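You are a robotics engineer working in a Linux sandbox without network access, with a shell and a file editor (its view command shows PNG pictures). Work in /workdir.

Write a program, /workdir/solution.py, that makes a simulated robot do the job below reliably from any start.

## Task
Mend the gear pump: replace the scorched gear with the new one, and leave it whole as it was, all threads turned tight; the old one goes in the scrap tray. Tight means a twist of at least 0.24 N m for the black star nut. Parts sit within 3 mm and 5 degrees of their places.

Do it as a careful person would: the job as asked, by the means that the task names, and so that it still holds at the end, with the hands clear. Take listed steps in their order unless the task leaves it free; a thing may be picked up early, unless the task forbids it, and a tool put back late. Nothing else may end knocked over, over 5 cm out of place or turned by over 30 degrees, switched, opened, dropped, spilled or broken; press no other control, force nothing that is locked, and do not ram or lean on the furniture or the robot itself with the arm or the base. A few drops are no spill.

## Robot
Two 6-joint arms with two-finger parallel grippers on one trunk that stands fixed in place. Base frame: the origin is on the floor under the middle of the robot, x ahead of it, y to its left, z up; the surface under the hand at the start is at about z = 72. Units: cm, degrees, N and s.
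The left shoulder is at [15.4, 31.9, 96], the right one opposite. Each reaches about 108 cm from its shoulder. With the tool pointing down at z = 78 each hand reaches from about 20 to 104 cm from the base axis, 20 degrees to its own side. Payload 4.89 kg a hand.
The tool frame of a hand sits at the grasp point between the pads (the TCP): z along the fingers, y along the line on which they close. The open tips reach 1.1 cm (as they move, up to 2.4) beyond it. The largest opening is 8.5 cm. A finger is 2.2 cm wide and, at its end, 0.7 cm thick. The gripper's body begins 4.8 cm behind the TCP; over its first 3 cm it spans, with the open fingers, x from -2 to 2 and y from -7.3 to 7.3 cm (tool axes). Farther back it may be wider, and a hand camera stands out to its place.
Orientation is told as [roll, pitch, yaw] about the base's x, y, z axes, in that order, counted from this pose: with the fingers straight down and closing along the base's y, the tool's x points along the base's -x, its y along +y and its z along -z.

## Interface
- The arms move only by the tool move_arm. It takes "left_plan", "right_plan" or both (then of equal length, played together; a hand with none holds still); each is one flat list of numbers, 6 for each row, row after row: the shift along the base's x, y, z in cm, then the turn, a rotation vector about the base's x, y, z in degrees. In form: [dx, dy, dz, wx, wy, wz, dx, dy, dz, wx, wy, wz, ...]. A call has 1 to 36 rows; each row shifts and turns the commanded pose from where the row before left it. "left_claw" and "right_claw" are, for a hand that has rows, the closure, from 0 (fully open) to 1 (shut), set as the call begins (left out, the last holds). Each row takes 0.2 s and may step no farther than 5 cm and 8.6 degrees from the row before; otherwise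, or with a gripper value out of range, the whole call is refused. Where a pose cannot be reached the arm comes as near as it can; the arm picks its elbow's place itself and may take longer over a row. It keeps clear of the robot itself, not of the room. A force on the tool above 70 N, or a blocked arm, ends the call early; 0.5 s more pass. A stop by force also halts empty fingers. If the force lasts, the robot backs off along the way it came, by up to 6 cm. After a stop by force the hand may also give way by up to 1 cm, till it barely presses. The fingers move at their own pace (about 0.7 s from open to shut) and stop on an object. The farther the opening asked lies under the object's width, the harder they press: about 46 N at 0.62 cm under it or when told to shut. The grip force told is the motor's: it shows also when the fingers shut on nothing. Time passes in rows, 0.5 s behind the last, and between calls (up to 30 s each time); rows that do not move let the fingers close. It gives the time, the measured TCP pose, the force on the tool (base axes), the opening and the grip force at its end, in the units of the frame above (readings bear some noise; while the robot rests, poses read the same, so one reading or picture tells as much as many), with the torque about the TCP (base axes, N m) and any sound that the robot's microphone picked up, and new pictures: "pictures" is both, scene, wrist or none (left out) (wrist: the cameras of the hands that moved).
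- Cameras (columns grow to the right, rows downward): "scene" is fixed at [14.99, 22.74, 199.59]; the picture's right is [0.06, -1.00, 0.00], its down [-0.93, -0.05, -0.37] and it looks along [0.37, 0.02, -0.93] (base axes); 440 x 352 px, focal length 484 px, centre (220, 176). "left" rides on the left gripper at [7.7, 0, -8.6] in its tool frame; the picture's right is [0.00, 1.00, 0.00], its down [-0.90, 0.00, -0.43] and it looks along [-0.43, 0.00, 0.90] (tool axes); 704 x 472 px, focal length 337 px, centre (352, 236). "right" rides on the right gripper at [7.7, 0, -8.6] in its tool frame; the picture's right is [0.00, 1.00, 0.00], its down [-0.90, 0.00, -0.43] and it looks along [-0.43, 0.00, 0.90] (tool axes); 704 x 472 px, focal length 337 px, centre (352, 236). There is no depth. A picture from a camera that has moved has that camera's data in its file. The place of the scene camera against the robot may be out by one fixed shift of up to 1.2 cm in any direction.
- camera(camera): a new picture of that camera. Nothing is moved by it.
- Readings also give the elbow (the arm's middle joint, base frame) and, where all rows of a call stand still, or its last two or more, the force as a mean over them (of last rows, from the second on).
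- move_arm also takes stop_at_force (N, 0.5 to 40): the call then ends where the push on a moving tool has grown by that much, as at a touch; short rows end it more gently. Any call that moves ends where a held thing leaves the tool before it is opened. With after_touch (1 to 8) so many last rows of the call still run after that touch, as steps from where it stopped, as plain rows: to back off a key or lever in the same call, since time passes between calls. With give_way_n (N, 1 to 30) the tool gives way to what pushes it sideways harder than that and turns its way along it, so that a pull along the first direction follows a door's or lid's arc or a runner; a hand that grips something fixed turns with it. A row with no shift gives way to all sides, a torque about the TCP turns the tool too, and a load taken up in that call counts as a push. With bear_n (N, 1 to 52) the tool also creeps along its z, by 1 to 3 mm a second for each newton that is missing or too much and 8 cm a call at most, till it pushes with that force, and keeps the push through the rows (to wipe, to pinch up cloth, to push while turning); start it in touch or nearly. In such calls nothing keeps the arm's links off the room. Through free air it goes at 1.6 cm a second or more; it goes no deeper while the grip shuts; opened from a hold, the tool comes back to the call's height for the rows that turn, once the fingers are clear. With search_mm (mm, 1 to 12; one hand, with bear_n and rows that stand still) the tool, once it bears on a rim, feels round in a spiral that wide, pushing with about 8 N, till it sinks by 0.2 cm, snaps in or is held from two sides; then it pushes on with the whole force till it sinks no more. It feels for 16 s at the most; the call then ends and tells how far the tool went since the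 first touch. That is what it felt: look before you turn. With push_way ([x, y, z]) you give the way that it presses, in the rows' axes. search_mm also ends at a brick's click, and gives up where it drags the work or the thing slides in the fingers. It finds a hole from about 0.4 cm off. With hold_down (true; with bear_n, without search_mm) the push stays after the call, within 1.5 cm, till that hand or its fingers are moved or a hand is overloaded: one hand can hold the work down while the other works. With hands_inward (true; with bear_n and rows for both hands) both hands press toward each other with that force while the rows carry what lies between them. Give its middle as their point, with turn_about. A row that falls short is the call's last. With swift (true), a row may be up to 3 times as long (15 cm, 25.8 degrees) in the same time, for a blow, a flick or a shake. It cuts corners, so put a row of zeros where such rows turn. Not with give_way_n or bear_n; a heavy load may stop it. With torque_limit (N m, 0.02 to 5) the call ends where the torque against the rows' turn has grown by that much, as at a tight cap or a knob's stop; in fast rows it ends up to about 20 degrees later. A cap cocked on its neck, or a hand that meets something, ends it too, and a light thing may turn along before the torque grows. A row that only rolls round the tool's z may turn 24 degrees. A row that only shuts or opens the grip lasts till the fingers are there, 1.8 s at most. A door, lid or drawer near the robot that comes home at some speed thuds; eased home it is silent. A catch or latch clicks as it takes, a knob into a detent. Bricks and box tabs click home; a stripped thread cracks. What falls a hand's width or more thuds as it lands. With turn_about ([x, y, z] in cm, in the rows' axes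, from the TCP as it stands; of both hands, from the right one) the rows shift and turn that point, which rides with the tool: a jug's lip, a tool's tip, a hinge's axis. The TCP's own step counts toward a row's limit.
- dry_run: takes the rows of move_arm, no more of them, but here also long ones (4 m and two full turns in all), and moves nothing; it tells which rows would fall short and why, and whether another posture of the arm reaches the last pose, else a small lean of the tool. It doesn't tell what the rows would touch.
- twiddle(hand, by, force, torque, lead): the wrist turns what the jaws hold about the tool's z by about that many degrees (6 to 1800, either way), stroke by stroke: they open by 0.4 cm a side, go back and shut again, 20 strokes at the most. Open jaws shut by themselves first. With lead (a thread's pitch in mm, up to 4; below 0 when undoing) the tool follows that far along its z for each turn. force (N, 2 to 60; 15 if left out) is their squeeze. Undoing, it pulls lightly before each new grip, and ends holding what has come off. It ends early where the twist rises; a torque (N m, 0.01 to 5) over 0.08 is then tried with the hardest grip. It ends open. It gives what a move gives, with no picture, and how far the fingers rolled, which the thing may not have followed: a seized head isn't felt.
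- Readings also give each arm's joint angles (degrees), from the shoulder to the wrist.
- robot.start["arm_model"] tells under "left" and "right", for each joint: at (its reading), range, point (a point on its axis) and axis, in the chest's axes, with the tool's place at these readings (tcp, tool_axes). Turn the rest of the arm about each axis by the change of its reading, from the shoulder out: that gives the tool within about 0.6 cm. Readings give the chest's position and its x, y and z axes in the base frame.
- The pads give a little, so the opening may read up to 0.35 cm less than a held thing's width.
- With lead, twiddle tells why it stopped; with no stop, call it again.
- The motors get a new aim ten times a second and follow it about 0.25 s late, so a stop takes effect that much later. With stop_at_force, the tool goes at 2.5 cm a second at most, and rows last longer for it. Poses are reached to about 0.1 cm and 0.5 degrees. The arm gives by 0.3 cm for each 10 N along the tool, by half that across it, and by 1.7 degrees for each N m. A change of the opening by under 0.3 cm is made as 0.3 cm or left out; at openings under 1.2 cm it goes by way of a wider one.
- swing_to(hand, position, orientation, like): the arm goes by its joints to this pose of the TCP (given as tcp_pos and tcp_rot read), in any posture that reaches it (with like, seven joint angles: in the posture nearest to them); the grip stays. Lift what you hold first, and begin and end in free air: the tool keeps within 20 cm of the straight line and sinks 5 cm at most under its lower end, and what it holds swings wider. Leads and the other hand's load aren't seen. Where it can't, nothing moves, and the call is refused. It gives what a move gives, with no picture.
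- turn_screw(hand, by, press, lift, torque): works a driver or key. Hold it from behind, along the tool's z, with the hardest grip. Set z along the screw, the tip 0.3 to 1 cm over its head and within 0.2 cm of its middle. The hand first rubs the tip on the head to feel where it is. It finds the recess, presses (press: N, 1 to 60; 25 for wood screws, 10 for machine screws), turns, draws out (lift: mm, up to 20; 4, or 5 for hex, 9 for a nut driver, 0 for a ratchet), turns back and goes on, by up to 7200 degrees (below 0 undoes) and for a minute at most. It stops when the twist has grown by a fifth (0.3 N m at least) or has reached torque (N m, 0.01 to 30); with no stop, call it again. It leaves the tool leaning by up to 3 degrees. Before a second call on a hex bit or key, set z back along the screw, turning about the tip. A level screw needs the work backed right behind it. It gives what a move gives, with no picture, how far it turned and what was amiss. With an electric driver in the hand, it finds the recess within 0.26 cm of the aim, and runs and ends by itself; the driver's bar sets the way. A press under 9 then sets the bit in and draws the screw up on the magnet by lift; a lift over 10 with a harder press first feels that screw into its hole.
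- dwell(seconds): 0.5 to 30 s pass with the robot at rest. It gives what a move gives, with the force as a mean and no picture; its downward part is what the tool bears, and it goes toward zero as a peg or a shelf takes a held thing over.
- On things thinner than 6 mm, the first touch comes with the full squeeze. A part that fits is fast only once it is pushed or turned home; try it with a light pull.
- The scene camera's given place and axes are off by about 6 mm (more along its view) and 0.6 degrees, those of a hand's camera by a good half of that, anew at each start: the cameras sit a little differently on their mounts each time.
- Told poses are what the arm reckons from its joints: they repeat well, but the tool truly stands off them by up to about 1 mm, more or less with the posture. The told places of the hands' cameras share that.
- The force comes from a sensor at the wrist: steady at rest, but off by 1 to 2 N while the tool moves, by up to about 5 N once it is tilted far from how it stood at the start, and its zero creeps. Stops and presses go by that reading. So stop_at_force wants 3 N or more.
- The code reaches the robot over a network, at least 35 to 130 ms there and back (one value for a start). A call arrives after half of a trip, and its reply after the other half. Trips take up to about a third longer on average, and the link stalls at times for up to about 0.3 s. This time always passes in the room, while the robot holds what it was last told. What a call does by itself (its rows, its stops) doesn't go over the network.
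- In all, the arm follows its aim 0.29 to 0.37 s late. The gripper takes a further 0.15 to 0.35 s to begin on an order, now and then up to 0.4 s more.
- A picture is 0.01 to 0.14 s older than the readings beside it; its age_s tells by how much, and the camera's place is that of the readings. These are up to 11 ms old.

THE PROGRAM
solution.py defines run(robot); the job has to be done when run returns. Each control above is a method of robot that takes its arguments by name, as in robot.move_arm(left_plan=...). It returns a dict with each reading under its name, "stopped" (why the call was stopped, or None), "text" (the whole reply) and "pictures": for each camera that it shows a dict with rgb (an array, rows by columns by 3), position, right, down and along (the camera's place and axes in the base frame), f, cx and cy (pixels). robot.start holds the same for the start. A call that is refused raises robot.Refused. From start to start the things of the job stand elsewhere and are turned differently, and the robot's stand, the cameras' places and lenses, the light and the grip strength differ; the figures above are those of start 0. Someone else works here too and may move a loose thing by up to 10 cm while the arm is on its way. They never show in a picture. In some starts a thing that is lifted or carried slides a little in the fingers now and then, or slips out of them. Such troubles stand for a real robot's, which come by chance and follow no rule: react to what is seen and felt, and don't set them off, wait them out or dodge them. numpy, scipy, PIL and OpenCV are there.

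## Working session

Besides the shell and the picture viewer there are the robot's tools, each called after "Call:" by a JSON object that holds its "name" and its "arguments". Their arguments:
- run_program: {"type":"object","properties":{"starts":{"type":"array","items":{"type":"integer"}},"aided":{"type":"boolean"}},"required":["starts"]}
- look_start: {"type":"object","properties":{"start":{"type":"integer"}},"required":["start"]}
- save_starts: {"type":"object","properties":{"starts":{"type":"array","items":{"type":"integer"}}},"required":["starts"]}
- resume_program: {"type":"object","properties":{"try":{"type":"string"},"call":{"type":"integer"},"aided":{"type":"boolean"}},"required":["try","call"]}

Start 0 reads:
time_s: 0.0
left_tcp_pos: [41.27, 56.31, 111.31]
left_tcp_rot: [0.0, 0.0, 0.0]
left_ft_force: [-0.1, -0.2, -0.2]
left_torque: [0.03, -0.01, 0.0]
left_finger_gap: 8.53
left_grip_force: 0.1
left_joint angles: [-42.6, -18.6, 0.0, 109.7, 91.2, 90.0, -42.6]
left_elbow: [-3.49, 32.29, 136.3]
right_tcp_pos: [55.98, 1.12, 107.74]
right_tcp_rot: [0.1, 0.0, 0.0]
right_ft_force: [-0.1, -0.1, -0.1]
right_torque: [0.01, -0.01, 0.0]
right_finger_gap: 8.53
right_grip_force: 0.0
right_joint angles: [29.1, 21.5, 0.0, 73.8, 95.4, 90.0, 29.0]
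right_elbow: [19.31, -33.81, 135.59]
chest position: [-0.01, 0.02, 96.0]
chest axes: [[1.0, 0.0004, 0.0], [-0.0004, 1.0, 0.0], [0.0, 0.0, 1.0]]
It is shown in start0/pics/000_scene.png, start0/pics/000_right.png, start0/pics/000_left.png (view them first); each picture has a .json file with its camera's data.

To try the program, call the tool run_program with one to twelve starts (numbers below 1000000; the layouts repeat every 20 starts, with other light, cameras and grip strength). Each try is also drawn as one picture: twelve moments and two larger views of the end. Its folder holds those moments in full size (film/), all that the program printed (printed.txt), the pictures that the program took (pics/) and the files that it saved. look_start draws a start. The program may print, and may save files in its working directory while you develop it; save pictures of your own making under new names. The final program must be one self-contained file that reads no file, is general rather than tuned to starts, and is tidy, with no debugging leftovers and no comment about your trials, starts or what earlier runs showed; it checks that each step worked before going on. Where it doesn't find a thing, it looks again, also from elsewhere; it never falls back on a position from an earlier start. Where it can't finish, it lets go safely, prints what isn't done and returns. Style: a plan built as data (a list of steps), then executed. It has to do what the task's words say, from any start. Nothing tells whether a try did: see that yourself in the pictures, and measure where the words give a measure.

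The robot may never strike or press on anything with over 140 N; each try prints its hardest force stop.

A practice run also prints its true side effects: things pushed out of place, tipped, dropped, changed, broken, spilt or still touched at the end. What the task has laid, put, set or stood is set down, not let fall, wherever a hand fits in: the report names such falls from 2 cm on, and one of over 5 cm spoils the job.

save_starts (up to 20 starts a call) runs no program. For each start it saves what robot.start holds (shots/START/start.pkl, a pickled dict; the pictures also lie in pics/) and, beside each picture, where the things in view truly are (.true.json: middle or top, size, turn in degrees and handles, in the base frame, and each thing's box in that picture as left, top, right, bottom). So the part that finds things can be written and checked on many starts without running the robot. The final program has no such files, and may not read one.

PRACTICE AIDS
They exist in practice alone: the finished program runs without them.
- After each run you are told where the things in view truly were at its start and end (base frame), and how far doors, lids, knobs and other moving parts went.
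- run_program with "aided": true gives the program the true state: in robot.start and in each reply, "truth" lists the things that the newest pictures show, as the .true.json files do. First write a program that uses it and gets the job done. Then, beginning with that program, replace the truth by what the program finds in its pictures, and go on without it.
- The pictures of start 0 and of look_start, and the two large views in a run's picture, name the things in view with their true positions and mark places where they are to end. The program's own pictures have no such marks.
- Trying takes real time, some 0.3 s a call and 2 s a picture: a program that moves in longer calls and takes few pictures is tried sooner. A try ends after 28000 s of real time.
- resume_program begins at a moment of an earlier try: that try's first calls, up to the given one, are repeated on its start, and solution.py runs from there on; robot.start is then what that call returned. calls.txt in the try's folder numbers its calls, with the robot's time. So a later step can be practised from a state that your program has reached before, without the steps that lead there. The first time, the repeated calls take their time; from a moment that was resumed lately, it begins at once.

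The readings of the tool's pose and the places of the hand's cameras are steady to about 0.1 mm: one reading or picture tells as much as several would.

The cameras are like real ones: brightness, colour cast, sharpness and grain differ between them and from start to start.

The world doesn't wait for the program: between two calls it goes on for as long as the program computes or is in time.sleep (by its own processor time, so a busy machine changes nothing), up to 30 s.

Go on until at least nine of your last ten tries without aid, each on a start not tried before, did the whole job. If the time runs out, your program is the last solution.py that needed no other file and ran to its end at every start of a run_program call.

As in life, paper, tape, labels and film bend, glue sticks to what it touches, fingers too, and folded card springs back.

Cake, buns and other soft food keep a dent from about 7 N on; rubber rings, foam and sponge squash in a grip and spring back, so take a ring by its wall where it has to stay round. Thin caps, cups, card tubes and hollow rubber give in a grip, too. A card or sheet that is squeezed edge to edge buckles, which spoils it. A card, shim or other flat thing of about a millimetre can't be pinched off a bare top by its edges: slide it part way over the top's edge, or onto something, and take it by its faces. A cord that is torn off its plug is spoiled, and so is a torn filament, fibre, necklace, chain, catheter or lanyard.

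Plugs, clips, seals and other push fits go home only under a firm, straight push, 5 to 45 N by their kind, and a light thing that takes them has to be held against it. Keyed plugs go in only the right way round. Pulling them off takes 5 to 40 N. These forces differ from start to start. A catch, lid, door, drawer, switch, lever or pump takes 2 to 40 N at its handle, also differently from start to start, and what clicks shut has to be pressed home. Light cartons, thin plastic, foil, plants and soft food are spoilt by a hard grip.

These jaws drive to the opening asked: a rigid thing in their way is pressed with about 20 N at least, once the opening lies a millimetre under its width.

```bash
cd /workdir; ls -laR . | head -50; cat start0/pics/*.json; nproc; free -g; python3 -V
```

```text
.:
total 16
drwxr-xr-x  4 agent agent 4096 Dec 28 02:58 .
drwxr-xr-x 22 root  root  4096 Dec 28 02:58 ..
drwxr-xr-x  2 agent agent 4096 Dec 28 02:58 pics
drwxr-xr-x  3 agent agent 4096 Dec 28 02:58 start0

./pics:
total 8
drwxr-xr-x 2 agent agent 4096 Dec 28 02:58 .
drwxr-xr-x 4 agent agent 4096 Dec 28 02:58 ..

./start0:
total 12
drwxr-xr-x 3 agent agent 4096 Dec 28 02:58 .
drwxr-xr-x 4 agent agent 4096 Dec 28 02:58 ..
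drwxr-xr-x 2 agent agent 4096 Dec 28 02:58 pics

./start0/pics:
total 1320
drwxr-xr-x 2 agent agent   4096 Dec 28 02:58 .
drwxr-xr-x 3 agent agent   4096 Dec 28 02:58 ..
-rw-r--r-- 1 agent agent    193 Jan  1  1970 000_left.json
-rw-r--r-- 1 agent agent 541212 Jan  1  1970 000_left.png
-rw-r--r-- 1 agent agent    192 Jan  1  1970 000_right.json
-rw-r--r-- 1 agent agent 506178 Jan  1  1970 000_right.png
-rw-r--r-- 1 agent agent    196 Jan  1  1970 000_scene.json
-rw-r--r-- 1 agent agent 278496 Jan  1  1970 000_scene.png
{"position": [33.57, 56.3, 119.88], "right": [-0.0004, 1.0, 0.0014], "down": [0.9027, -0.0002, 0.4302], "along": [0.4302, 0.0013, -0.9027], "f": 336.9, "cx": 352.0, "cy": 236.0, "age_s": 0.039}{"position": [48.3, 1.08, 116.37], "right": [-0.0007, 1.0, 0.0018], "down": [0.9026, -0.0002, 0.4306], "along": [0.4306, 0.0019, -0.9026], "f": 336.9, "cx": 352.0, "cy": 236.0, "age_s": 0.042}{"position": [14.99, 22.74, 199.59], "right": [0.0568, -0.9984, 0.0], "down": [-0.9269, -0.0527, -0.3717], "along": [0.3711, 0.0211, -0.9284], "f": 483.6, "cx": 220.0, "cy": 176.0, "age_s": 0.027}2
               total        used        free      shared  buff/cache   available
Mem:               3           0           3           0           0           3
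Swap:              0           0           0
Python 3.13.15
```

View /workdir/start0/pics/000_scene.png

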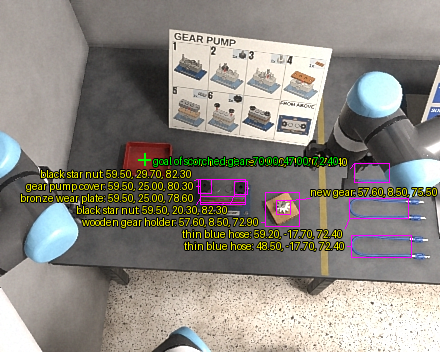

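View /workdir/start0/pics/000_right.png

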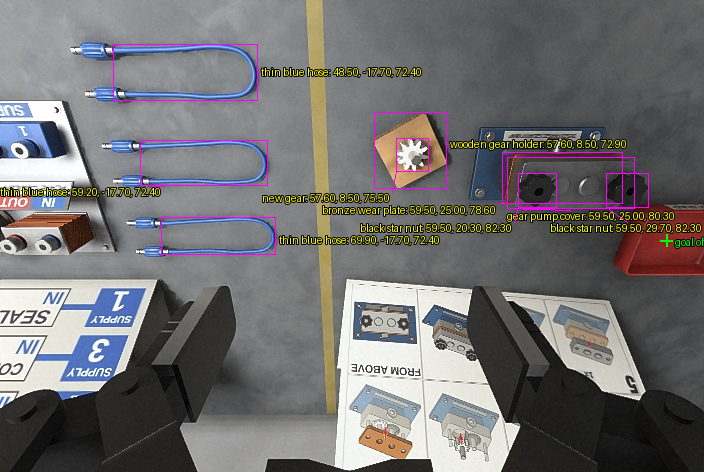

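View /workdir/start0/pics/000_left.png

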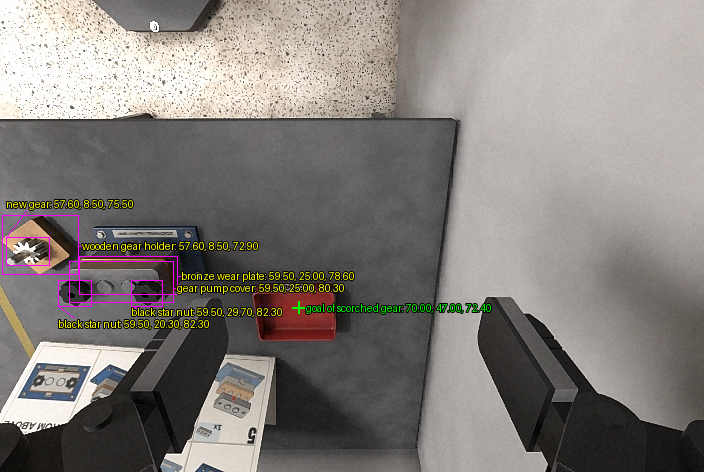

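Call:
{"name": "save_starts", "arguments": {"starts": [0,1,2,3,4,5,6,7,8,9,10,11,12,13,14,15,16,17,18,19]}}

```text
shots/0: start.pkl, pics/000_scene.true.json, pics/000_right.true.json, pics/000_left.true.json
shots/1: start.pkl, pics/000_scene.true.json, pics/000_right.true.json, pics/000_left.true.json
shots/2: start.pkl, pics/000_scene.true.json, pics/000_right.true.json, pics/000_left.true.json
shots/3: start.pkl, pics/000_scene.true.json, pics/000_right.true.json, pics/000_left.true.json
shots/4: start.pkl, pics/000_scene.true.json, pics/000_right.true.json, pics/000_left.true.json
shots/5: start.pkl, pics/000_scene.true.json, pics/000_right.true.json, pics/000_left.true.json
shots/6: start.pkl, pics/000_scene.true.json, pics/000_right.true.json, pics/000_left.true.json
shots/7: start.pkl, pics/000_scene.true.json, pics/000_right.true.json, pics/000_left.true.json
shots/8: start.pkl, pics/000_scene.true.json, pics/000_right.true.json, pics/000_left.true.json
shots/9: start.pkl, pics/000_scene.true.json, pics/000_right.true.json, pics/000_left.true.json
shots/10: start.pkl, pics/000_scene.true.json, pics/000_right.true.json, pics/000_left.true.json
shots/11: start.pkl, pics/000_scene.true.json, pics/000_right.true.json, pics/000_left.true.json
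shots/12: start.pkl, pics/000_scene.true.json, pics/000_right.true.json, pics/000_left.true.json
shots/13: start.pkl, pics/000_scene.true.json, pics/000_right.true.json, pics/000_left.true.json
shots/14: start.pkl, pics/000_scene.true.json, pics/000_right.true.json, pics/000_left.true.json
shots/15: start.pkl, pics/000_scene.true.json, pics/000_right.true.json, pics/000_left.true.json
shots/16: start.pkl, pics/000_scene.true.json, pics/000_right.true.json, pics/000_left.true.json
shots/17: start.pkl, pics/000_scene.true.json, pics/000_right.true.json, pics/000_left.true.json
shots/18: start.pkl, pics/000_scene.true.json, pics/000_right.true.json, pics/000_left.true.json
shots/19: start.pkl, pics/000_scene.true.json, pics/000_right.true.json, pics/000_left.true.json
```

```bash
cd /workdir; ls shots/0 shots/0/pics; cat shots/0/pics/000_scene.true.json; echo; cat shots/0/pics/000_right.true.json; echo; python3 -c "
import pickle
d=pickle.load(open('shots/0/start.pkl','rb'))
for k,v in d.items():
    if k=='pictures':
        for c,p in v.items(): print(c,{a:(b.shape if a=='rgb' else b) for a,b in p.items()})
    else: print(k,':',v)
"
```

```text
shots/0:
pics
start.pkl

shots/0/pics:
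000_left.json
000_left.png
000_left.true.json
000_right.json
000_right.png
000_right.true.json
000_scene.json
000_scene.png
000_scene.true.json
{"time_s": 0.0, "things": [{"name": "new gear", "centre": [57.6, 8.5, 75.5], "size": [3.8, 3.7, 5.0], "yaw": -61.0, "tilt": 0, "foot_top_z": [73.0, 78.0], "box": [276, 200, 290, 214]}, {"name": "bronze wear plate", "centre": [59.5, 25.0, 78.6], "size": [12.0, 5.8, 0.8], "yaw": -90.0, "tilt": 0, "foot_top_z": [78.2, 79.0], "box": [200, 196, 245, 204]}, {"name": "gear pump cover", "centre": [59.5, 25.0, 80.3], "size": [11.6, 5.2, 2.6], "yaw": -90.0, "tilt": 0, "foot_top_z": [79.0, 81.6], "box": [200, 179, 245, 202]}, {"name": "black star nut", "centre": [59.5, 29.7, 82.3], "size": [3.3, 3.2, 2.1], "yaw": -90.0, "tilt": 0, "foot_top_z": [81.2, 83.3], "box": [198, 179, 211, 193]}, {"name": "black star nut", "centre": [59.5, 20.3, 82.3], "size": [3.3, 3.2, 2.1], "yaw": -90.0, "tilt": 0, "foot_top_z": [81.2, 83.3], "box": [234, 181, 247, 194]}, {"name": "scrap", "top": [70.0, 47.0, 72.4], "size": [12.4, 9.4], "yaw": -90.0}, {"name": "wooden gear holder", "centre": [57.6, 8.5, 72.9], "size": [7.0, 7.0, 1.8], "yaw": -61.0, "tilt": 0, "foot_top_z": [72.0, 73.8], "box": [265, 192, 299, 226]}, {"name": "thin blue hose", "centre": [59.2, -17.7, 72.4], "corners": [[57.2, -11.3, 72.3], [56.9, -26.0, 72.8], [61.5, -26.0, 72.8], [61.2, -11.3, 72.3]], "top_z": 72.8, "box": [349, 198, 408, 218]}, {"name": "thin blue hose", "centre": [48.5, -17.7, 72.4], "corners": [[46.5, -11.3, 72.3], [46.2, -26.0, 72.8], [50.8, -26.0, 72.8], [50.5, -11.3, 72.3]], "top_z": 72.8, "box": [351, 235, 411, 257]}, {"name": "thin blue hose", "centre": [69.9, -17.7, 72.4], "corners": [[67.9, -11.3, 72.3], [67.6, -26.0, 72.8], [72.2, -26.0, 72.8], [71.9, -11.3, 72.3]], "top_z":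 72.8, "box": [354, 163, 389, 182]}]}
{"time_s": 0.0, "things": [{"name": "new gear", "centre": [57.6, 8.5, 75.5], "size": [3.8, 3.7, 5.0], "yaw": -61.0, "tilt": 0, "foot_top_z": [73.0, 78.0], "box": [396, 138, 428, 171]}, {"name": "bronze wear plate", "centre": [59.5, 25.0, 78.6], "size": [12.0, 5.8, 0.8], "yaw": -90.0, "tilt": 0, "foot_top_z": [78.2, 79.0], "box": [502, 152, 622, 203]}, {"name": "gear pump cover", "centre": [59.5, 25.0, 80.3], "size": [11.6, 5.2, 2.6], "yaw": -90.0, "tilt": 0, "foot_top_z": [79.0, 81.6], "box": [507, 157, 634, 208]}, {"name": "black star nut", "centre": [59.5, 29.7, 82.3], "size": [3.3, 3.2, 2.1], "yaw": -90.0, "tilt": 0, "foot_top_z": [81.2, 83.3], "box": [606, 173, 648, 207]}, {"name": "black star nut", "centre": [59.5, 20.3, 82.3], "size": [3.3, 3.2, 2.1], "yaw": -90.0, "tilt": 0, "foot_top_z": [81.2, 83.3], "box": [518, 173, 556, 207]}, {"name": "scrap", "top": [70.0, 47.0, 72.4], "size": [12.4, 9.4], "yaw": -90.0}, {"name": "wooden gear holder", "centre": [57.6, 8.5, 72.9], "size": [7.0, 7.0, 1.8], "yaw": -61.0, "tilt": 0, "foot_top_z": [72.0, 73.8], "box": [374, 112, 446, 188]}, {"name": "thin blue hose", "centre": [59.2, -17.7, 72.4], "corners": [[57.2, -11.3, 72.3], [56.9, -26.0, 72.8], [61.5, -26.0, 72.8], [61.2, -11.3, 72.3]], "top_z": 72.8, "box": [140, 140, 267, 185]}, {"name": "thin blue hose", "centre": [48.5, -17.7, 72.4], "corners": [[46.5, -11.3, 72.3], [46.2, -26.0, 72.8], [50.8, -26.0, 72.8], [50.5, -11.3, 72.3]], "top_z": 72.8, "box": [113, 44, 257, 100]}, {"name": "thin blue hose", "centre": [69.9, -17.7, 72.4], "corners": [[67.9, -11.3, 72.3], [67.6, -26.0, 72.8], [72.2, -26.0, 72.8], [71.9, -11.3, 72.3]], "top_z": 72.8, "box": [161, 217, 275, 254]}]}
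stopped : None
text : time_s: 0.0
left_tcp_pos: [41.27, 56.31, 111.31]
left_tcp_rot: [0.0, 0.0, 0.0]
left_ft_force: [-0.1, -0.2, -0.2]
left_torque: [0.03, -0.01, 0.0]
left_finger_gap: 8.53
left_grip_force: 0.1
left_joint angles: [-42.6, -18.6, 0.0, 109.7, 91.2, 90.0, -42.6]
left_elbow: [-3.49, 32.29, 136.3]
right_tcp_pos: [55.98, 1.12, 107.74]
right_tcp_rot: [0.1, 0.0, 0.0]
right_ft_force: [-0.1, -0.1, -0.1]
right_torque: [0.01, -0.01, 0.0]
right_finger_gap: 8.53
right_grip_force: 0.0
right_joint angles: [29.1, 21.5, 0.0, 73.8, 95.4, 90.0, 29.0]
right_elbow: [19.31, -33.81, 135.59]
chest position: [-0.01, 0.02, 96.0]
chest axes: [[1.0, 0.0004, 0.0], [-0.0004, 1.0, 0.0], [0.0, 0.0, 1.0]]
time_s : 0.0
left_tcp_pos : [41.27, 56.31, 111.31]
left_tcp_rot : [0.0, 0.0, 0.0]
left_ft_force : [-0.1, -0.2, -0.2]
left_torque : [0.03, -0.01, 0.0]
left_finger_gap : 8.53
left_grip_force : 0.1
left_joint angles : [-42.6, -18.6, 0.0, 109.7, 91.2, 90.0, -42.6]
left_elbow : [-3.49, 32.29, 136.3]
right_tcp_pos : [55.98, 1.12, 107.74]
right_tcp_rot : [0.1, 0.0, 0.0]
right_ft_force : [-0.1, -0.1, -0.1]
right_torque : [0.01, -0.01, 0.0]
right_finger_gap : 8.53
right_grip_force : 0.0
right_joint angles : [29.1, 21.5, 0.0, 73.8, 95.4, 90.0, 29.0]
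right_elbow : [19.31, -33.81, 135.59]
chest position : [-0.01, 0.02, 96.0]
chest axes : [[1.0, 0.0004, 0.0], [-0.0004, 1.0, 0.0], [0.0, 0.0, 1.0]]
scene {'position': array([ 14.99,  22.74, 199.59]), 'right': array([ 0.0568, -0.9984,  0.    ]), 'down': array([-0.9269, -0.0527, -0.3717]), 'along': array([ 0.3711,  0.0211, -0.9284]), 'f': 483.6, 'cx': 220.0, 'cy': 176.0, 'age_s': 0.027, 'rgb': (352, 440, 3)}
right {'position': array([ 48.3 ,   1.08, 116.37]), 'right': array([-7.0e-04,  1.0e+00,  1.8e-03]), 'down': array([ 9.026e-01, -2.000e-04,  4.306e-01]), 'along': array([ 0.4306,  0.0019, -0.9026]), 'f': 336.9, 'cx': 352.0, 'cy': 236.0, 'age_s': 0.042, 'rgb': (472, 704, 3)}
left {'position': array([ 33.57,  56.3 , 119.88]), 'right': array([-4.0e-04,  1.0e+00,  1.4e-03]), 'down': array([ 9.027e-01, -2.000e-04,  4.302e-01]), 'along': array([ 0.4302,  0.0013, -0.9027]), 'f': 336.9, 'cx': 352.0, 'cy': 236.0, 'age_s': 0.039, 'rgb': (472, 704, 3)}
arm_model : {'left': {'at': [-42.62, -18.59, 0.01, 109.72, 91.18, 90.01, -42.61], 'range': [[-170.0, 170.0], [-95.0, 112.0], [0.0, 0.0], [2.0, 164.0], [-66.0, 273.0], [-170.0, 170.0], [-175.0, 175.0]], 'point': [[6.0, 42.0, 0.0], [15.34, 31.84, 0.0], [15.34, 31.84, 0.0], [-3.5, 32.31, 40.28], [25.34, 58.85, 39.51], [33.94, 49.5, 39.51], [41.31, 56.28, 29.51]], 'axis': [[0.0, 0.0, -1.0], [-0.6771, 0.7359, 0.0], [0.0, 0.0, 0.0], [-0.6771, 0.7359, 0.0], [0.6771, -0.7359, 0.0], [0.7359, 0.6771, 0.0008], [-0.0004, -0.0007, 1.0]], 'slides': [False, False, False, False, False, False, False], 'tcp': [41.31, 56.29, 15.31], 'tool_axes': [[-1.0, -0.0002, -0.0004], [-0.0002, 1.0, 0.0007], [0.0004, 0.0007, -1.0]]}, 'right': {'at': [29.06, 21.46, 0.0, 73.84, 95.37, 89.97, 29.03], 'range': [[-170.0, 170.0], [-95.0, 112.0], [0.0, 0.0], [2.0, 164.0],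 [-66.0, 273.0], [-170.0, 170.0], [-175.0, 175.0]], 'point': [[6.0, -42.0, 0.0], [-0.7, -29.94, 0.0], [-0.7, -29.94, 0.0], [19.25, -33.84, 39.55], [53.37, -14.88, 35.93], [47.21, -3.78, 35.93], [55.95, 1.09, 25.94]], 'axis': [[0.0, 0.0, 1.0], [-0.4857, 0.8741, 0.0], [0.0, 0.0, 0.0], [-0.4857, 0.8741, 0.0], [0.4857, -0.8741, 0.0], [-0.8741, -0.4857, -0.0011], [0.0008, 0.001, -1.0]], 'slides': [False, False, False, False, False, False, False], 'tcp': [55.97, 1.1, 11.74], 'tool_axes': [[-1.0, -0.0004, -0.0008], [-0.0004, 1.0, 0.001], [0.0008, 0.001, -1.0]]}}
```

```bash
cd /workdir; mkdir -p view; python3 -c "
from PIL import Image
import numpy as np
for k in range(2):
    W=Image.new('RGB',(440*4,352*3))
    for i in range(10):
        W.paste(Image.open(f'shots/{k*10+i}/pics/000_scene.png'),((i%4)*440,(i//4)*352))
    W.save(f'view/scenes{k}.png')
im=Image.open('shots/0/pics/000_scene.png').crop((110,20,350,240)).resize((1200,1100),Image.BICUBIC); im.save('view/s0.png')
"
```

```text
(no output)
```

View /workdir/view/scenes0.png

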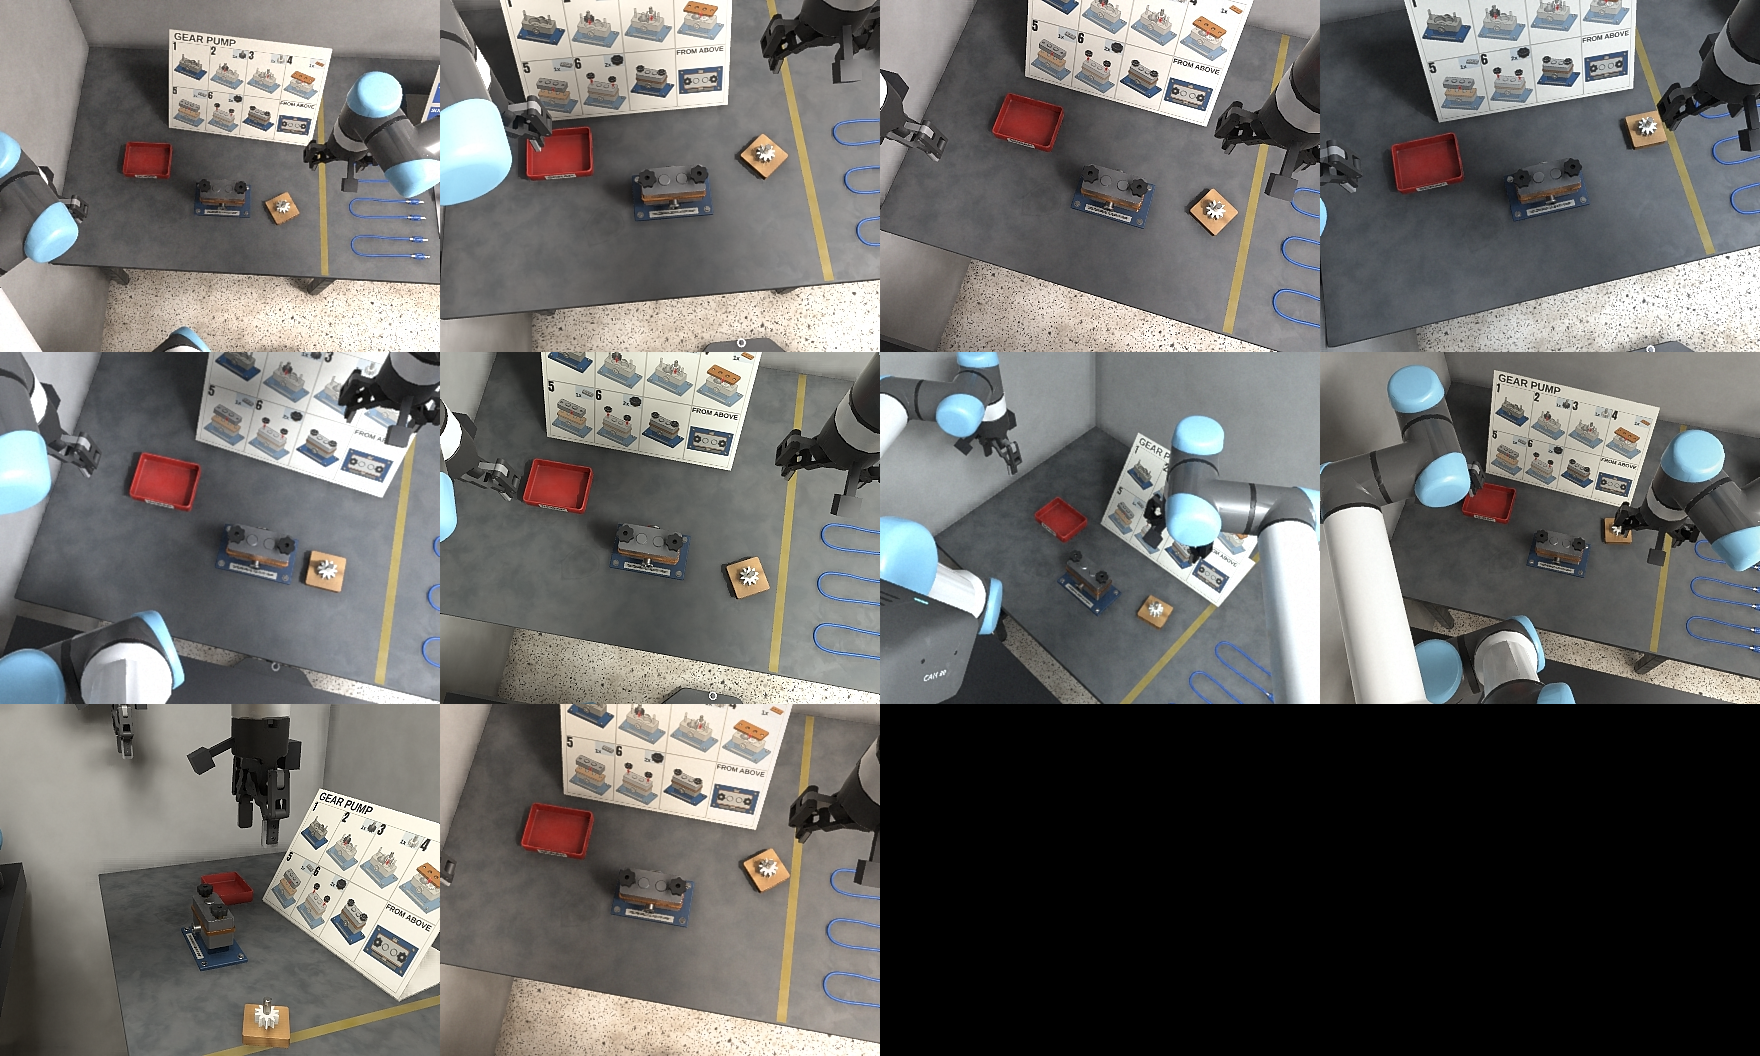

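View /workdir/view/scenes1.png

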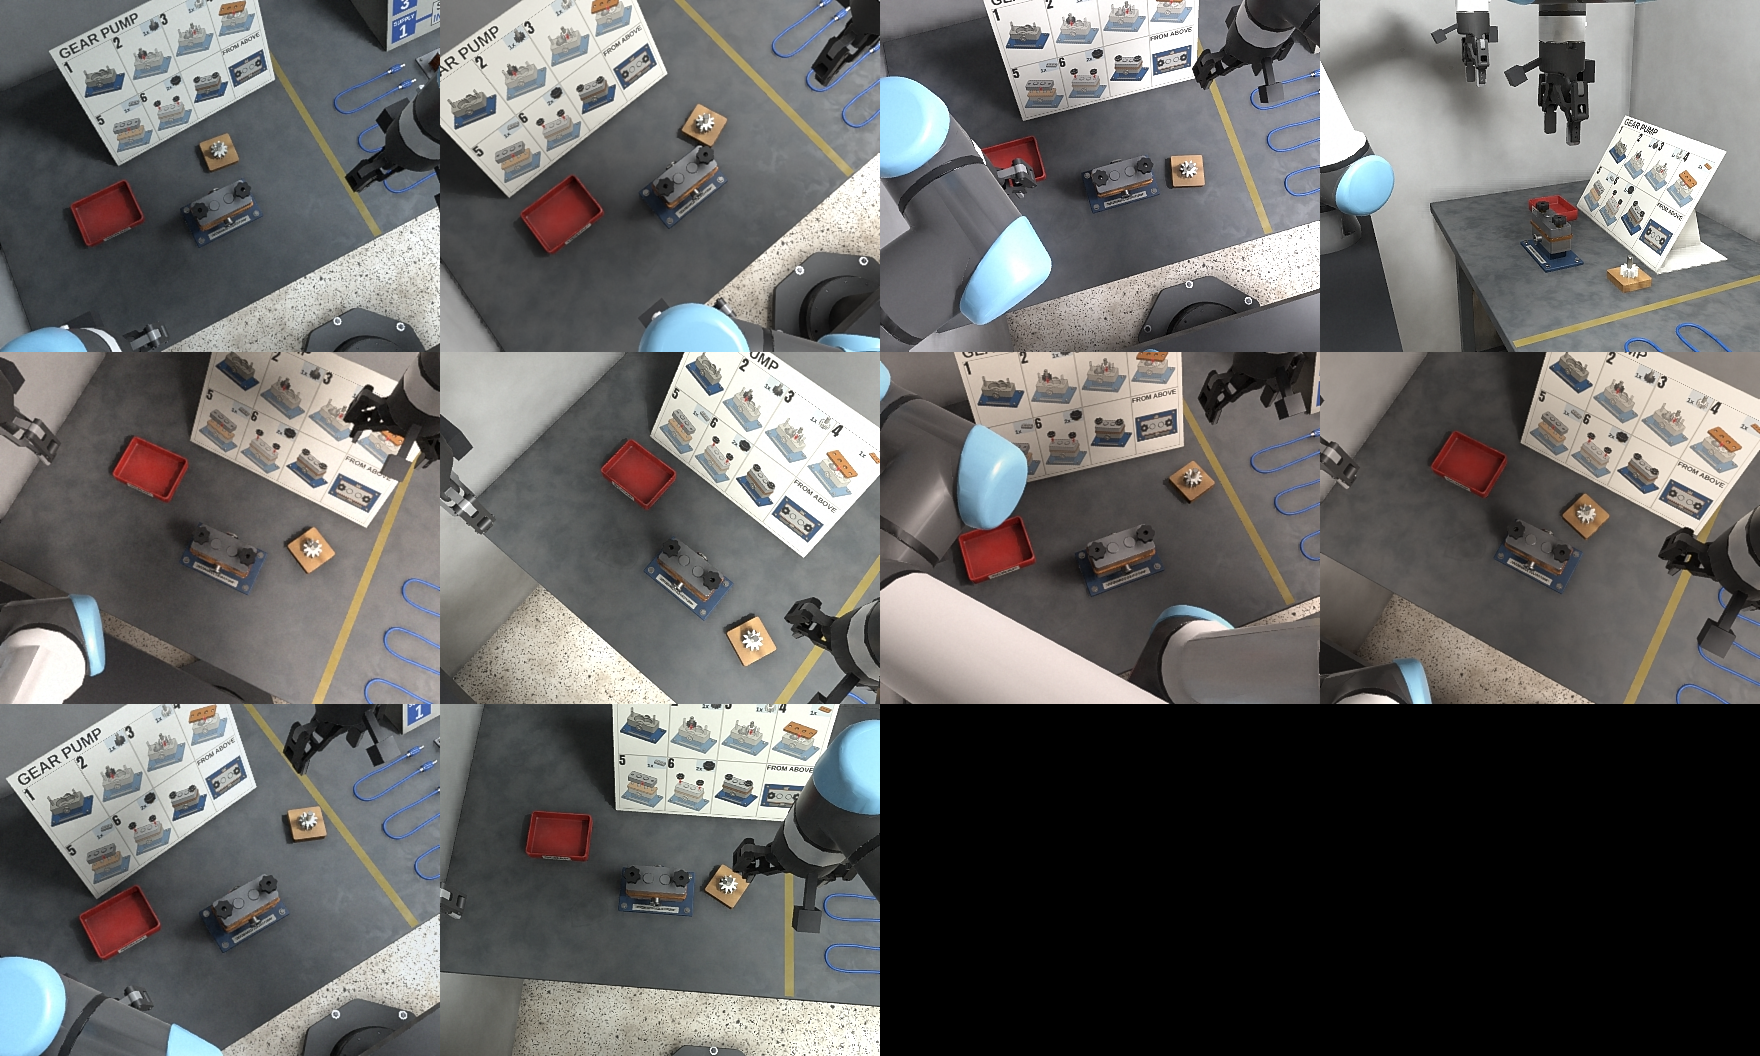

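```bash
cd /workdir; python3 -c "
import json,pickle
for s in range(20):
    d=pickle.load(open(f'shots/{s}/start.pkl','rb'))
    T={}
    for c in ['scene','left','right']:
        for t in json.load(open(f'shots/{s}/pics/000_{c}.true.json'))['things']:
            p=t.get('centre',t.get('top'))
            T[(t['name'],tuple(p))]=t
    print('start',s,'L',d['left_tcp_pos'],d['left_tcp_rot'],'R',d['right_tcp_pos'],d['right_tcp_rot'],'chest',d['chest position'],d['chest axes'][0], 'cam',d['pictures']['scene']['position'],d['pictures']['scene']['f'],d['pictures']['left']['f'])
    for (n,p),t in T.items():
        if 'hose' in n: continue
        print('    ',n,p,t.get('size'),t.get('yaw'),t.get('foot_top_z'))
" > view/truth.txt; head -70 view/truth.txt; awk '!/^start/{print $1,$2}' view/truth.txt | sort | uniq -c | sort -rn | head -30
```

```text
start 0 L [41.27, 56.31, 111.31] [0.0, 0.0, 0.0] R [55.98, 1.12, 107.74] [0.1, 0.0, 0.0] chest [-0.01, 0.02, 96.0] [1.0, 0.0004, 0.0] cam [ 14.99  22.74 199.59] 483.6 336.9
     new gear (57.6, 8.5, 75.5) [3.8, 3.7, 5.0] -61.0 [73.0, 78.0]
     bronze wear plate (59.5, 25.0, 78.6) [12.0, 5.8, 0.8] -90.0 [78.2, 79.0]
     gear pump cover (59.5, 25.0, 80.3) [11.6, 5.2, 2.6] -90.0 [79.0, 81.6]
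     black star nut (59.5, 29.7, 82.3) [3.3, 3.2, 2.1] -90.0 [81.2, 83.3]
     black star nut (59.5, 20.3, 82.3) [3.3, 3.2, 2.1] -90.0 [81.2, 83.3]
     scrap (70.0, 47.0, 72.4) [12.4, 9.4] -90.0 None
     wooden gear holder (57.6, 8.5, 72.9) [7.0, 7.0, 1.8] -61.0 [72.0, 73.8]
start 1 L [46.45, 43.14, 108.1] [0.0, 0.0, 0.0] R [56.06, 0.84, 106.68] [0.0, 0.0, 0.0] chest [-0.01, -0.0, 95.99] [1.0, 0.0, 0.0] cam [ 18.98  24.16 164.23] 483.6 336.9
     new gear (55.9, 0.5, 75.5) [3.8, 3.7, 5.0] -51.0 [73.0, 78.0]
     bronze wear plate (49.5, 20.0, 78.6) [12.0, 5.8, 0.8] -90.0 [78.2, 79.0]
     gear pump cover (49.5, 20.0, 80.3) [11.6, 5.2, 2.6] -90.0 [79.0, 81.6]
     black star nut (49.5, 24.7, 82.3) [3.3, 3.2, 2.1] -90.0 [81.2, 83.3]
     black star nut (49.5, 15.3, 82.3) [3.3, 3.2, 2.1] -90.0 [81.2, 83.3]
     scrap (60.0, 42.0, 72.4) [12.4, 9.4] -90.0 None
     wooden gear holder (55.9, 0.5, 72.9) [7.0, 7.0, 1.8] -51.0 [72.0, 73.8]
     scrap tray (60.0, 42.0, 73.5) [13.0, 10.0, 3.0] -90.0 [72.0, 75.0]
     gear pump leaflet (78.2, 27.2, 85.3) [42.0, 19.3, 26.5] -89.0 [72.0, 98.5]
start 2 L [45.25, 49.67, 101.5] [0.0, 0.0, 0.0] R [56.05, 0.32, 106.66] [0.0, 0.0, 0.0] chest [0.0, -0.01, 96.0] [1.0, 0.0, 0.0] cam [ 29.07  14.7  164.91] 463.1 336.9
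     new gear (56.9, -0.4, 75.5) [3.8, 3.7, 5.0] -121.0 [73.0, 78.0]
     bronze wear plate (54.5, 20.0, 78.6) [12.0, 5.8, 0.8] -90.0 [78.2, 79.0]
     gear pump cover (54.5, 20.0, 80.3) [11.6, 5.2, 2.6] -90.0 [79.0, 81.6]
     black star nut (54.5, 24.7, 82.3) [3.3, 3.2, 2.1] -90.0 [81.2, 83.3]
     black star nut (54.5, 15.3, 82.3) [3.3, 3.2, 2.1] -90.0 [81.2, 83.3]
     scrap (65.0, 42.0, 72.4) [12.4, 9.4] -90.0 None
     wooden gear holder (56.9, -0.4, 72.9) [7.0, 7.0, 1.8] -121.0 [72.0, 73.8]
     scrap tray (65.0, 42.0, 73.5) [13.0, 10.0, 3.0] -90.0 [72.0, 75.0]
start 3 L [54.72, 55.59, 109.78] [0.0, -0.1, 0.0] R [55.89, 3.88, 103.82] [0.0, -0.1, 0.1] chest [0.01, -0.0, 96.0] [1.0, 0.0, 0.0] cam [ 31.59  32.52 165.41] 483.6 336.9
     new gear (67.4, 2.0, 75.5) [3.8, 3.7, 5.0] -90.0 [73.0, 78.0]
     bronze wear plate (59.5, 25.0, 78.6) [12.0, 5.8, 0.8] -90.0 [78.2, 79.0]
     gear pump cover (59.5, 25.0, 80.3) [11.6, 5.2, 2.6] -90.0 [79.0, 81.6]
     black star nut (59.5, 29.7, 82.3) [3.3, 3.2, 2.1] -90.0 [81.2, 83.3]
     black star nut (59.5, 20.3, 82.3) [3.3, 3.2, 2.1] -90.0 [81.2, 83.3]
     scrap (70.0, 47.0, 72.4) [12.4, 9.4] -90.0 None
     wooden gear holder (67.4, 2.0, 72.9) [7.0, 7.0, 1.8] -90.0 [72.0, 73.8]
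     scrap tray (70.0, 47.0, 73.5) [13.0, 10.0, 3.0] -90.0 [72.0, 75.0]
     gear pump leaflet (87.9, 22.2, 85.3) [42.0, 19.3, 26.5] -92.0 [72.0, 98.5]
start 4 L [37.7, 46.61, 105.03] [0.0, -0.2, 0.0] R [56.03, 1.77, 103.4] [0.1, -0.1, 0.0] chest [-0.02, -0.0, 96.0] [1.0, 0.0, 0.0] cam [ 13.92  17.17 167.73] 483.6 336.9
     new gear (38.9, 0.8, 75.5) [3.8, 3.7, 5.0] -91.0 [73.0, 78.0]
     bronze wear plate (39.5, 15.0, 78.6) [12.0, 5.8, 0.8] -90.0 [78.2, 79.0]
     gear pump cover (39.5, 15.0, 80.3) [11.6, 5.2, 2.6] -90.0 [79.0, 81.6]
     black star nut (39.5, 19.7, 82.3) [3.3, 3.2, 2.1] -90.0 [81.2, 83.3]
     black star nut (39.5, 10.3, 82.3) [3.3, 3.2, 2.1] -90.0 [81.2, 83.3]
     scrap (50.0, 37.0, 72.4) [12.4, 9.4] -90.0 None
     gear pump leaflet (69.2, 11.6, 85.3) [42.0, 19.3, 26.5] -96.0 [72.0, 98.5]
     wooden gear holder (38.9, 0.8, 72.9) [7.0, 7.0, 1.8] -91.0 [72.0, 73.8]
     scrap tray (50.0, 37.0, 73.5) [13.0, 10.0, 3.0] -90.0 [72.0, 75.0]
start 5 L [47.27, 50.22, 102.83] [0.1, -0.1, -0.1] R [56.03, 1.42, 106.53] [0.0, 0.0, 0.0] chest [0.0, 0.0, 96.0] [1.0, 0.0, 0.0] cam [ 26.29  20.36 166.93] 459.5 336.9
     new gear (47.4, 4.4, 75.5) [3.8, 3.7, 5.0] -62.0 [73.0, 78.0]
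     bronze wear plate (49.5, 25.0, 78.6) [12.0, 5.8, 0.8] -90.0 [78.2, 79.0]
     gear pump cover (49.5, 25.0, 80.3) [11.6, 5.2, 2.6] -90.0 [79.0, 81.6]
     black star nut (49.5, 29.7, 82.3) [3.3, 3.2, 2.1] -90.0 [81.2, 83.3]
     black star nut (49.5, 20.3, 82.3) [3.3, 3.2, 2.1] -90.0 [81.2, 83.3]
     scrap (60.0, 47.0, 72.4) [12.4, 9.4] -90.0 None
     scrap tray (60.0, 47.0, 73.5) [13.0, 10.0, 3.0] -90.0 [72.0, 75.0]
     wooden gear holder (47.4, 4.4, 72.9) [7.0, 7.0, 1.8] -62.0 [72.0, 73.8]
     gear pump leaflet (80.9, 31.6, 85.3) [42.0, 19.3, 26.5] -91.0 [72.0, 98.5]
start 6 L [40.67, 50.28, 105.81] [0.0, 0.0, 0.0] R [47.26, 3.72, 109.76] [0.0, 0.0, 0.1] chest [0.02, 0.01, 96.01] [1.0, 0.0, 0.0] cam [ -3.27 -22.91 186.64] 483.6 336.9
     new gear (50.8, 6.9, 75.5) [3.8, 3.7, 5.0] -80.0 [73.0, 78.0]
     bronze wear plate (44.5, 25.0, 78.6) [12.0, 5.8, 0.8] -90.0 [78.2, 79.0]
     gear pump cover (44.5, 25.0, 80.3) [11.6, 5.2, 2.6] -90.0 [79.0, 81.6]
     black star nut (44.5, 29.7, 82.3) [3.3, 3.2, 2.1] -90.0 [81.2, 83.3]
     black star nut (44.5, 20.3, 82.3) [3.3, 3.2, 2.1] -90.0 [81.2, 83.3]
     scrap (55.0, 47.0, 72.4) [12.4, 9.4] -90.0 None
     scrap tray (55.0, 47.0, 73.5) [13.0, 10.0, 3.0] -90.0 [72.0, 75.0]
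     wooden gear holder (50.8, 6.9, 72.9) [7.0, 7.0, 1.8] -80.0 [72.0, 73.8]
     gear pump leaflet (73.0, 17.1, 85.3) [42.0, 19.3, 26.5] -88.0 [72.0, 98.5]
start 7 L [39.44, 47.01, 111.03] [0.0, -0.1, 0.0] R [38.09, 7.32, 109.84] [0.0, 0.0, 0.0] chest [0.02, 0.01, 96.01] [1.0, 0.0, 0.0] cam [ -0.68  18.78 193.51] 483.6 336.9
     new gear (54.6, 10.9, 75.5) [3.8, 3.7, 5.0] -78.0 [73.0, 78.0]
     bronze wear plate (44.5, 25.0, 78.6) [12.0, 5.8, 0.8] -90.0 [78.2, 79.0]
     40 black star
     30 gear pump
     20 new gear
     20 bronze wear
     19 wooden gear
     18 scrap tray
      6 scrap (65.0,
      5 scrap (60.0,
      4 scrap (70.0,
      3 scrap (50.0,
      2 scrap (55.0,
```

```bash
cd /workdir; python3 -c "
import json,pickle
for s in range(20):
    d=pickle.load(open(f'shots/{s}/start.pkl','rb'))
    T={}
    for c in ['scene','left','right']:
        for t in json.load(open(f'shots/{s}/pics/000_{c}.true.json'))['things']:
            T[t['name']]=t
    g=lambda n:(T[n].get('centre',T[n].get('top'))[:2],T[n]['yaw']) if n in T else None
    print(s,'L',d['left_tcp_pos'],'R',d['right_tcp_pos'],'pump',g('gear pump cover'),'gear',g('new gear'),'tray',g('scrap'),'leaf',g('gear pump leaflet'),[n for n in T if n not in ['gear pump cover','new gear','scrap','gear pump leaflet','black star nut','bronze wear plate','wooden gear holder','scrap tray','thin blue hose']], d['left_joint angles'][0::6], d['right_joint angles'][0::6])
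"
python3 -c "
from PIL import Image
im=Image.open('shots/13/pics/000_scene.png').crop((180,100,420,320)).resize((1200,1100),Image.BICUBIC); im.save('view/s0.png')
W=Image.new('RGB',(704*2,472*3))
for i,s in enumerate([1,4,8]):
    W.paste(Image.open(f'shots/{s}/pics/000_right.png'),(0,472*i));W.paste(Image.open(f'shots/{s}/pics/000_left.png'),(704,472*i))
W.save('view/w.png')
"
```

```text
0 L [41.27, 56.31, 111.31] R [55.98, 1.12, 107.74] pump ([59.5, 25.0], -90.0) gear ([57.6, 8.5], -61.0) tray ([70.0, 47.0], -90.0) leaf None [] [-42.6, -42.6] [29.1, 29.0]
1 L [46.45, 43.14, 108.1] R [56.06, 0.84, 106.68] pump ([49.5, 20.0], -90.0) gear ([55.9, 0.5], -51.0) tray ([60.0, 42.0], -90.0) leaf ([78.2, 27.2], -89.0) [] [-21.0, -20.9] [28.8, 28.8]
2 L [45.25, 49.67, 101.5] R [56.05, 0.32, 106.66] pump ([54.5, 20.0], -90.0) gear ([56.9, -0.4], -121.0) tray ([65.0, 42.0], -90.0) leaf None [] [-30.6, -30.6] [28.4, 28.4]
3 L [54.72, 55.59, 109.78] R [55.89, 3.88, 103.82] pump ([59.5, 25.0], -90.0) gear ([67.4, 2.0], -90.0) tray ([70.0, 47.0], -90.0) leaf ([87.9, 22.2], -92.0) ['blue hose coupler'] [-31.0, -31.0] [31.2, 31.1]
4 L [37.7, 46.61, 105.03] R [56.03, 1.77, 103.4] pump ([39.5, 15.0], -90.0) gear ([38.9, 0.8], -91.0) tray ([50.0, 37.0], -90.0) leaf ([69.2, 11.6], -96.0) [] [-33.1, -33.1] [29.6, 29.5]
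5 L [47.27, 50.22, 102.83] R [56.03, 1.42, 106.53] pump ([49.5, 25.0], -90.0) gear ([47.4, 4.4], -62.0) tray ([60.0, 47.0], -90.0) leaf ([80.9, 31.6], -91.0) ['blue hose coupler'] [-29.8, -29.9] [29.3, 29.3]
6 L [40.67, 50.28, 105.81] R [47.26, 3.72, 109.76] pump ([44.5, 25.0], -90.0) gear ([50.8, 6.9], -80.0) tray ([55.0, 47.0], -90.0) leaf ([73.0, 17.1], -88.0) [] [-35.5, -35.6] [35.4, 35.3]
7 L [39.44, 47.01, 111.03] R [38.09, 7.32, 109.84] pump ([44.5, 25.0], -90.0) gear ([54.6, 10.9], -78.0) tray ([55.0, 47.0], -90.0) leaf None [] [-31.9, -31.9] [43.8, 43.8]
8 L [43.12, 42.17, 107.91] R [56.05, -2.28, 102.03] pump ([54.5, 15.0], -90.0) gear ([55.4, -10.1], -114.0) tray ([65.0, 37.0], -90.0) leaf ([85.1, 11.0], -80.0) [] [-21.5, -21.4] [26.3, 26.3]
9 L [43.86, 46.04, 103.56] R [55.29, -9.03, 110.83] pump ([54.5, 15.0], -90.0) gear ([64.1, -6.8], -52.0) tray ([65.0, 37.0], -90.0) leaf None [] [-26.7, -26.7] [20.7, 20.8]
10 L [41.38, 49.09, 106.42] R [47.18, 4.85, 107.79] pump ([59.5, 25.0], -90.0) gear ([71.9, 19.3], -95.0) tray ([70.0, 47.0], -90.0) leaf None [] [-33.1, -33.1] [36.3, 36.3]
11 L [33.43, 44.98, 102.42] R [47.22, 4.22, 108.71] pump ([54.5, 25.0], -90.0) gear ([61.6, 13.4], -70.0) tray ([65.0, 47.0], -90.0) leaf None [] [-35.2, -35.2] [35.8, 35.8]
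12 L [44.56, 42.26, 110.26] R [56.06, 0.02, 101.4] pump ([49.5, 20.0], -90.0) gear ([47.9, 4.9], -104.0) tray ([60.0, 42.0], -90.0) leaf ([79.2, 16.1], -91.0) ['blue hose coupler'] [-20.7, -20.7] [28.2, 28.1]
13 L [43.02, 47.85, 111.75] R [46.67, 8.5, 106.96] pump ([54.5, 30.0], -90.0) gear ([64.6, 11.9], -91.0) tray ([65.0, 52.0], -90.0) leaf None [] [-29.9, -30.0] [39.1, 39.5]
14 L [34.66, 43.99, 108.73] R [55.95, -1.71, 108.23] pump ([39.5, 15.0], -90.0) gear ([48.5, -0.5], -119.0) tray ([50.0, 37.0], -90.0) leaf ([68.8, 11.4], -93.0) [] [-31.8, -31.8] [26.8, 26.7]
15 L [40.13, 39.11, 111.24] R [55.54, -7.8, 107.52] pump ([59.5, 15.0], -90.0) gear ([57.3, -2.0], -113.0) tray ([70.0, 37.0], -90.0) leaf None [] [-18.2, -18.1] [21.7, 21.8]
16 L [42.4, 55.4, 104.09] R [46.64, 8.49, 102.82] pump ([39.5, 30.0], -90.0) gear ([50.6, 9.2], -73.0) tray ([50.0, 52.0], -90.0) leaf ([71.3, 26.7], -96.0) ['blue hose coupler'] [-40.4, -40.4] [39.2, 39.2]
17 L [38.49, 51.63, 110.22] R [47.44, 0.99, 110.63] pump ([49.5, 25.0], -90.0) gear ([61.2, 20.2], -107.0) tray ([60.0, 47.0], -90.0) leaf None [] [-39.8, -40.1] [33.1, 33.1]
18 L [38.49, 49.12, 102.16] R [55.86, 3.72, 106.67] pump ([49.5, 20.0], -90.0) gear ([59.3, -1.6], -112.0) tray ([60.0, 42.0], -90.0) leaf ([79.5, 24.6], -82.0) [] [-36.1, -36.1] [31.0, 31.0]
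19 L [40.14, 50.73, 106.8] R [47.36, 2.16, 109.82] pump ([54.5, 20.0], -90.0) gear ([56.5, 5.3], -121.0) tray ([65.0, 42.0], -90.0) leaf None [] [-36.7, -36.7] [34.1, 34.1]
```

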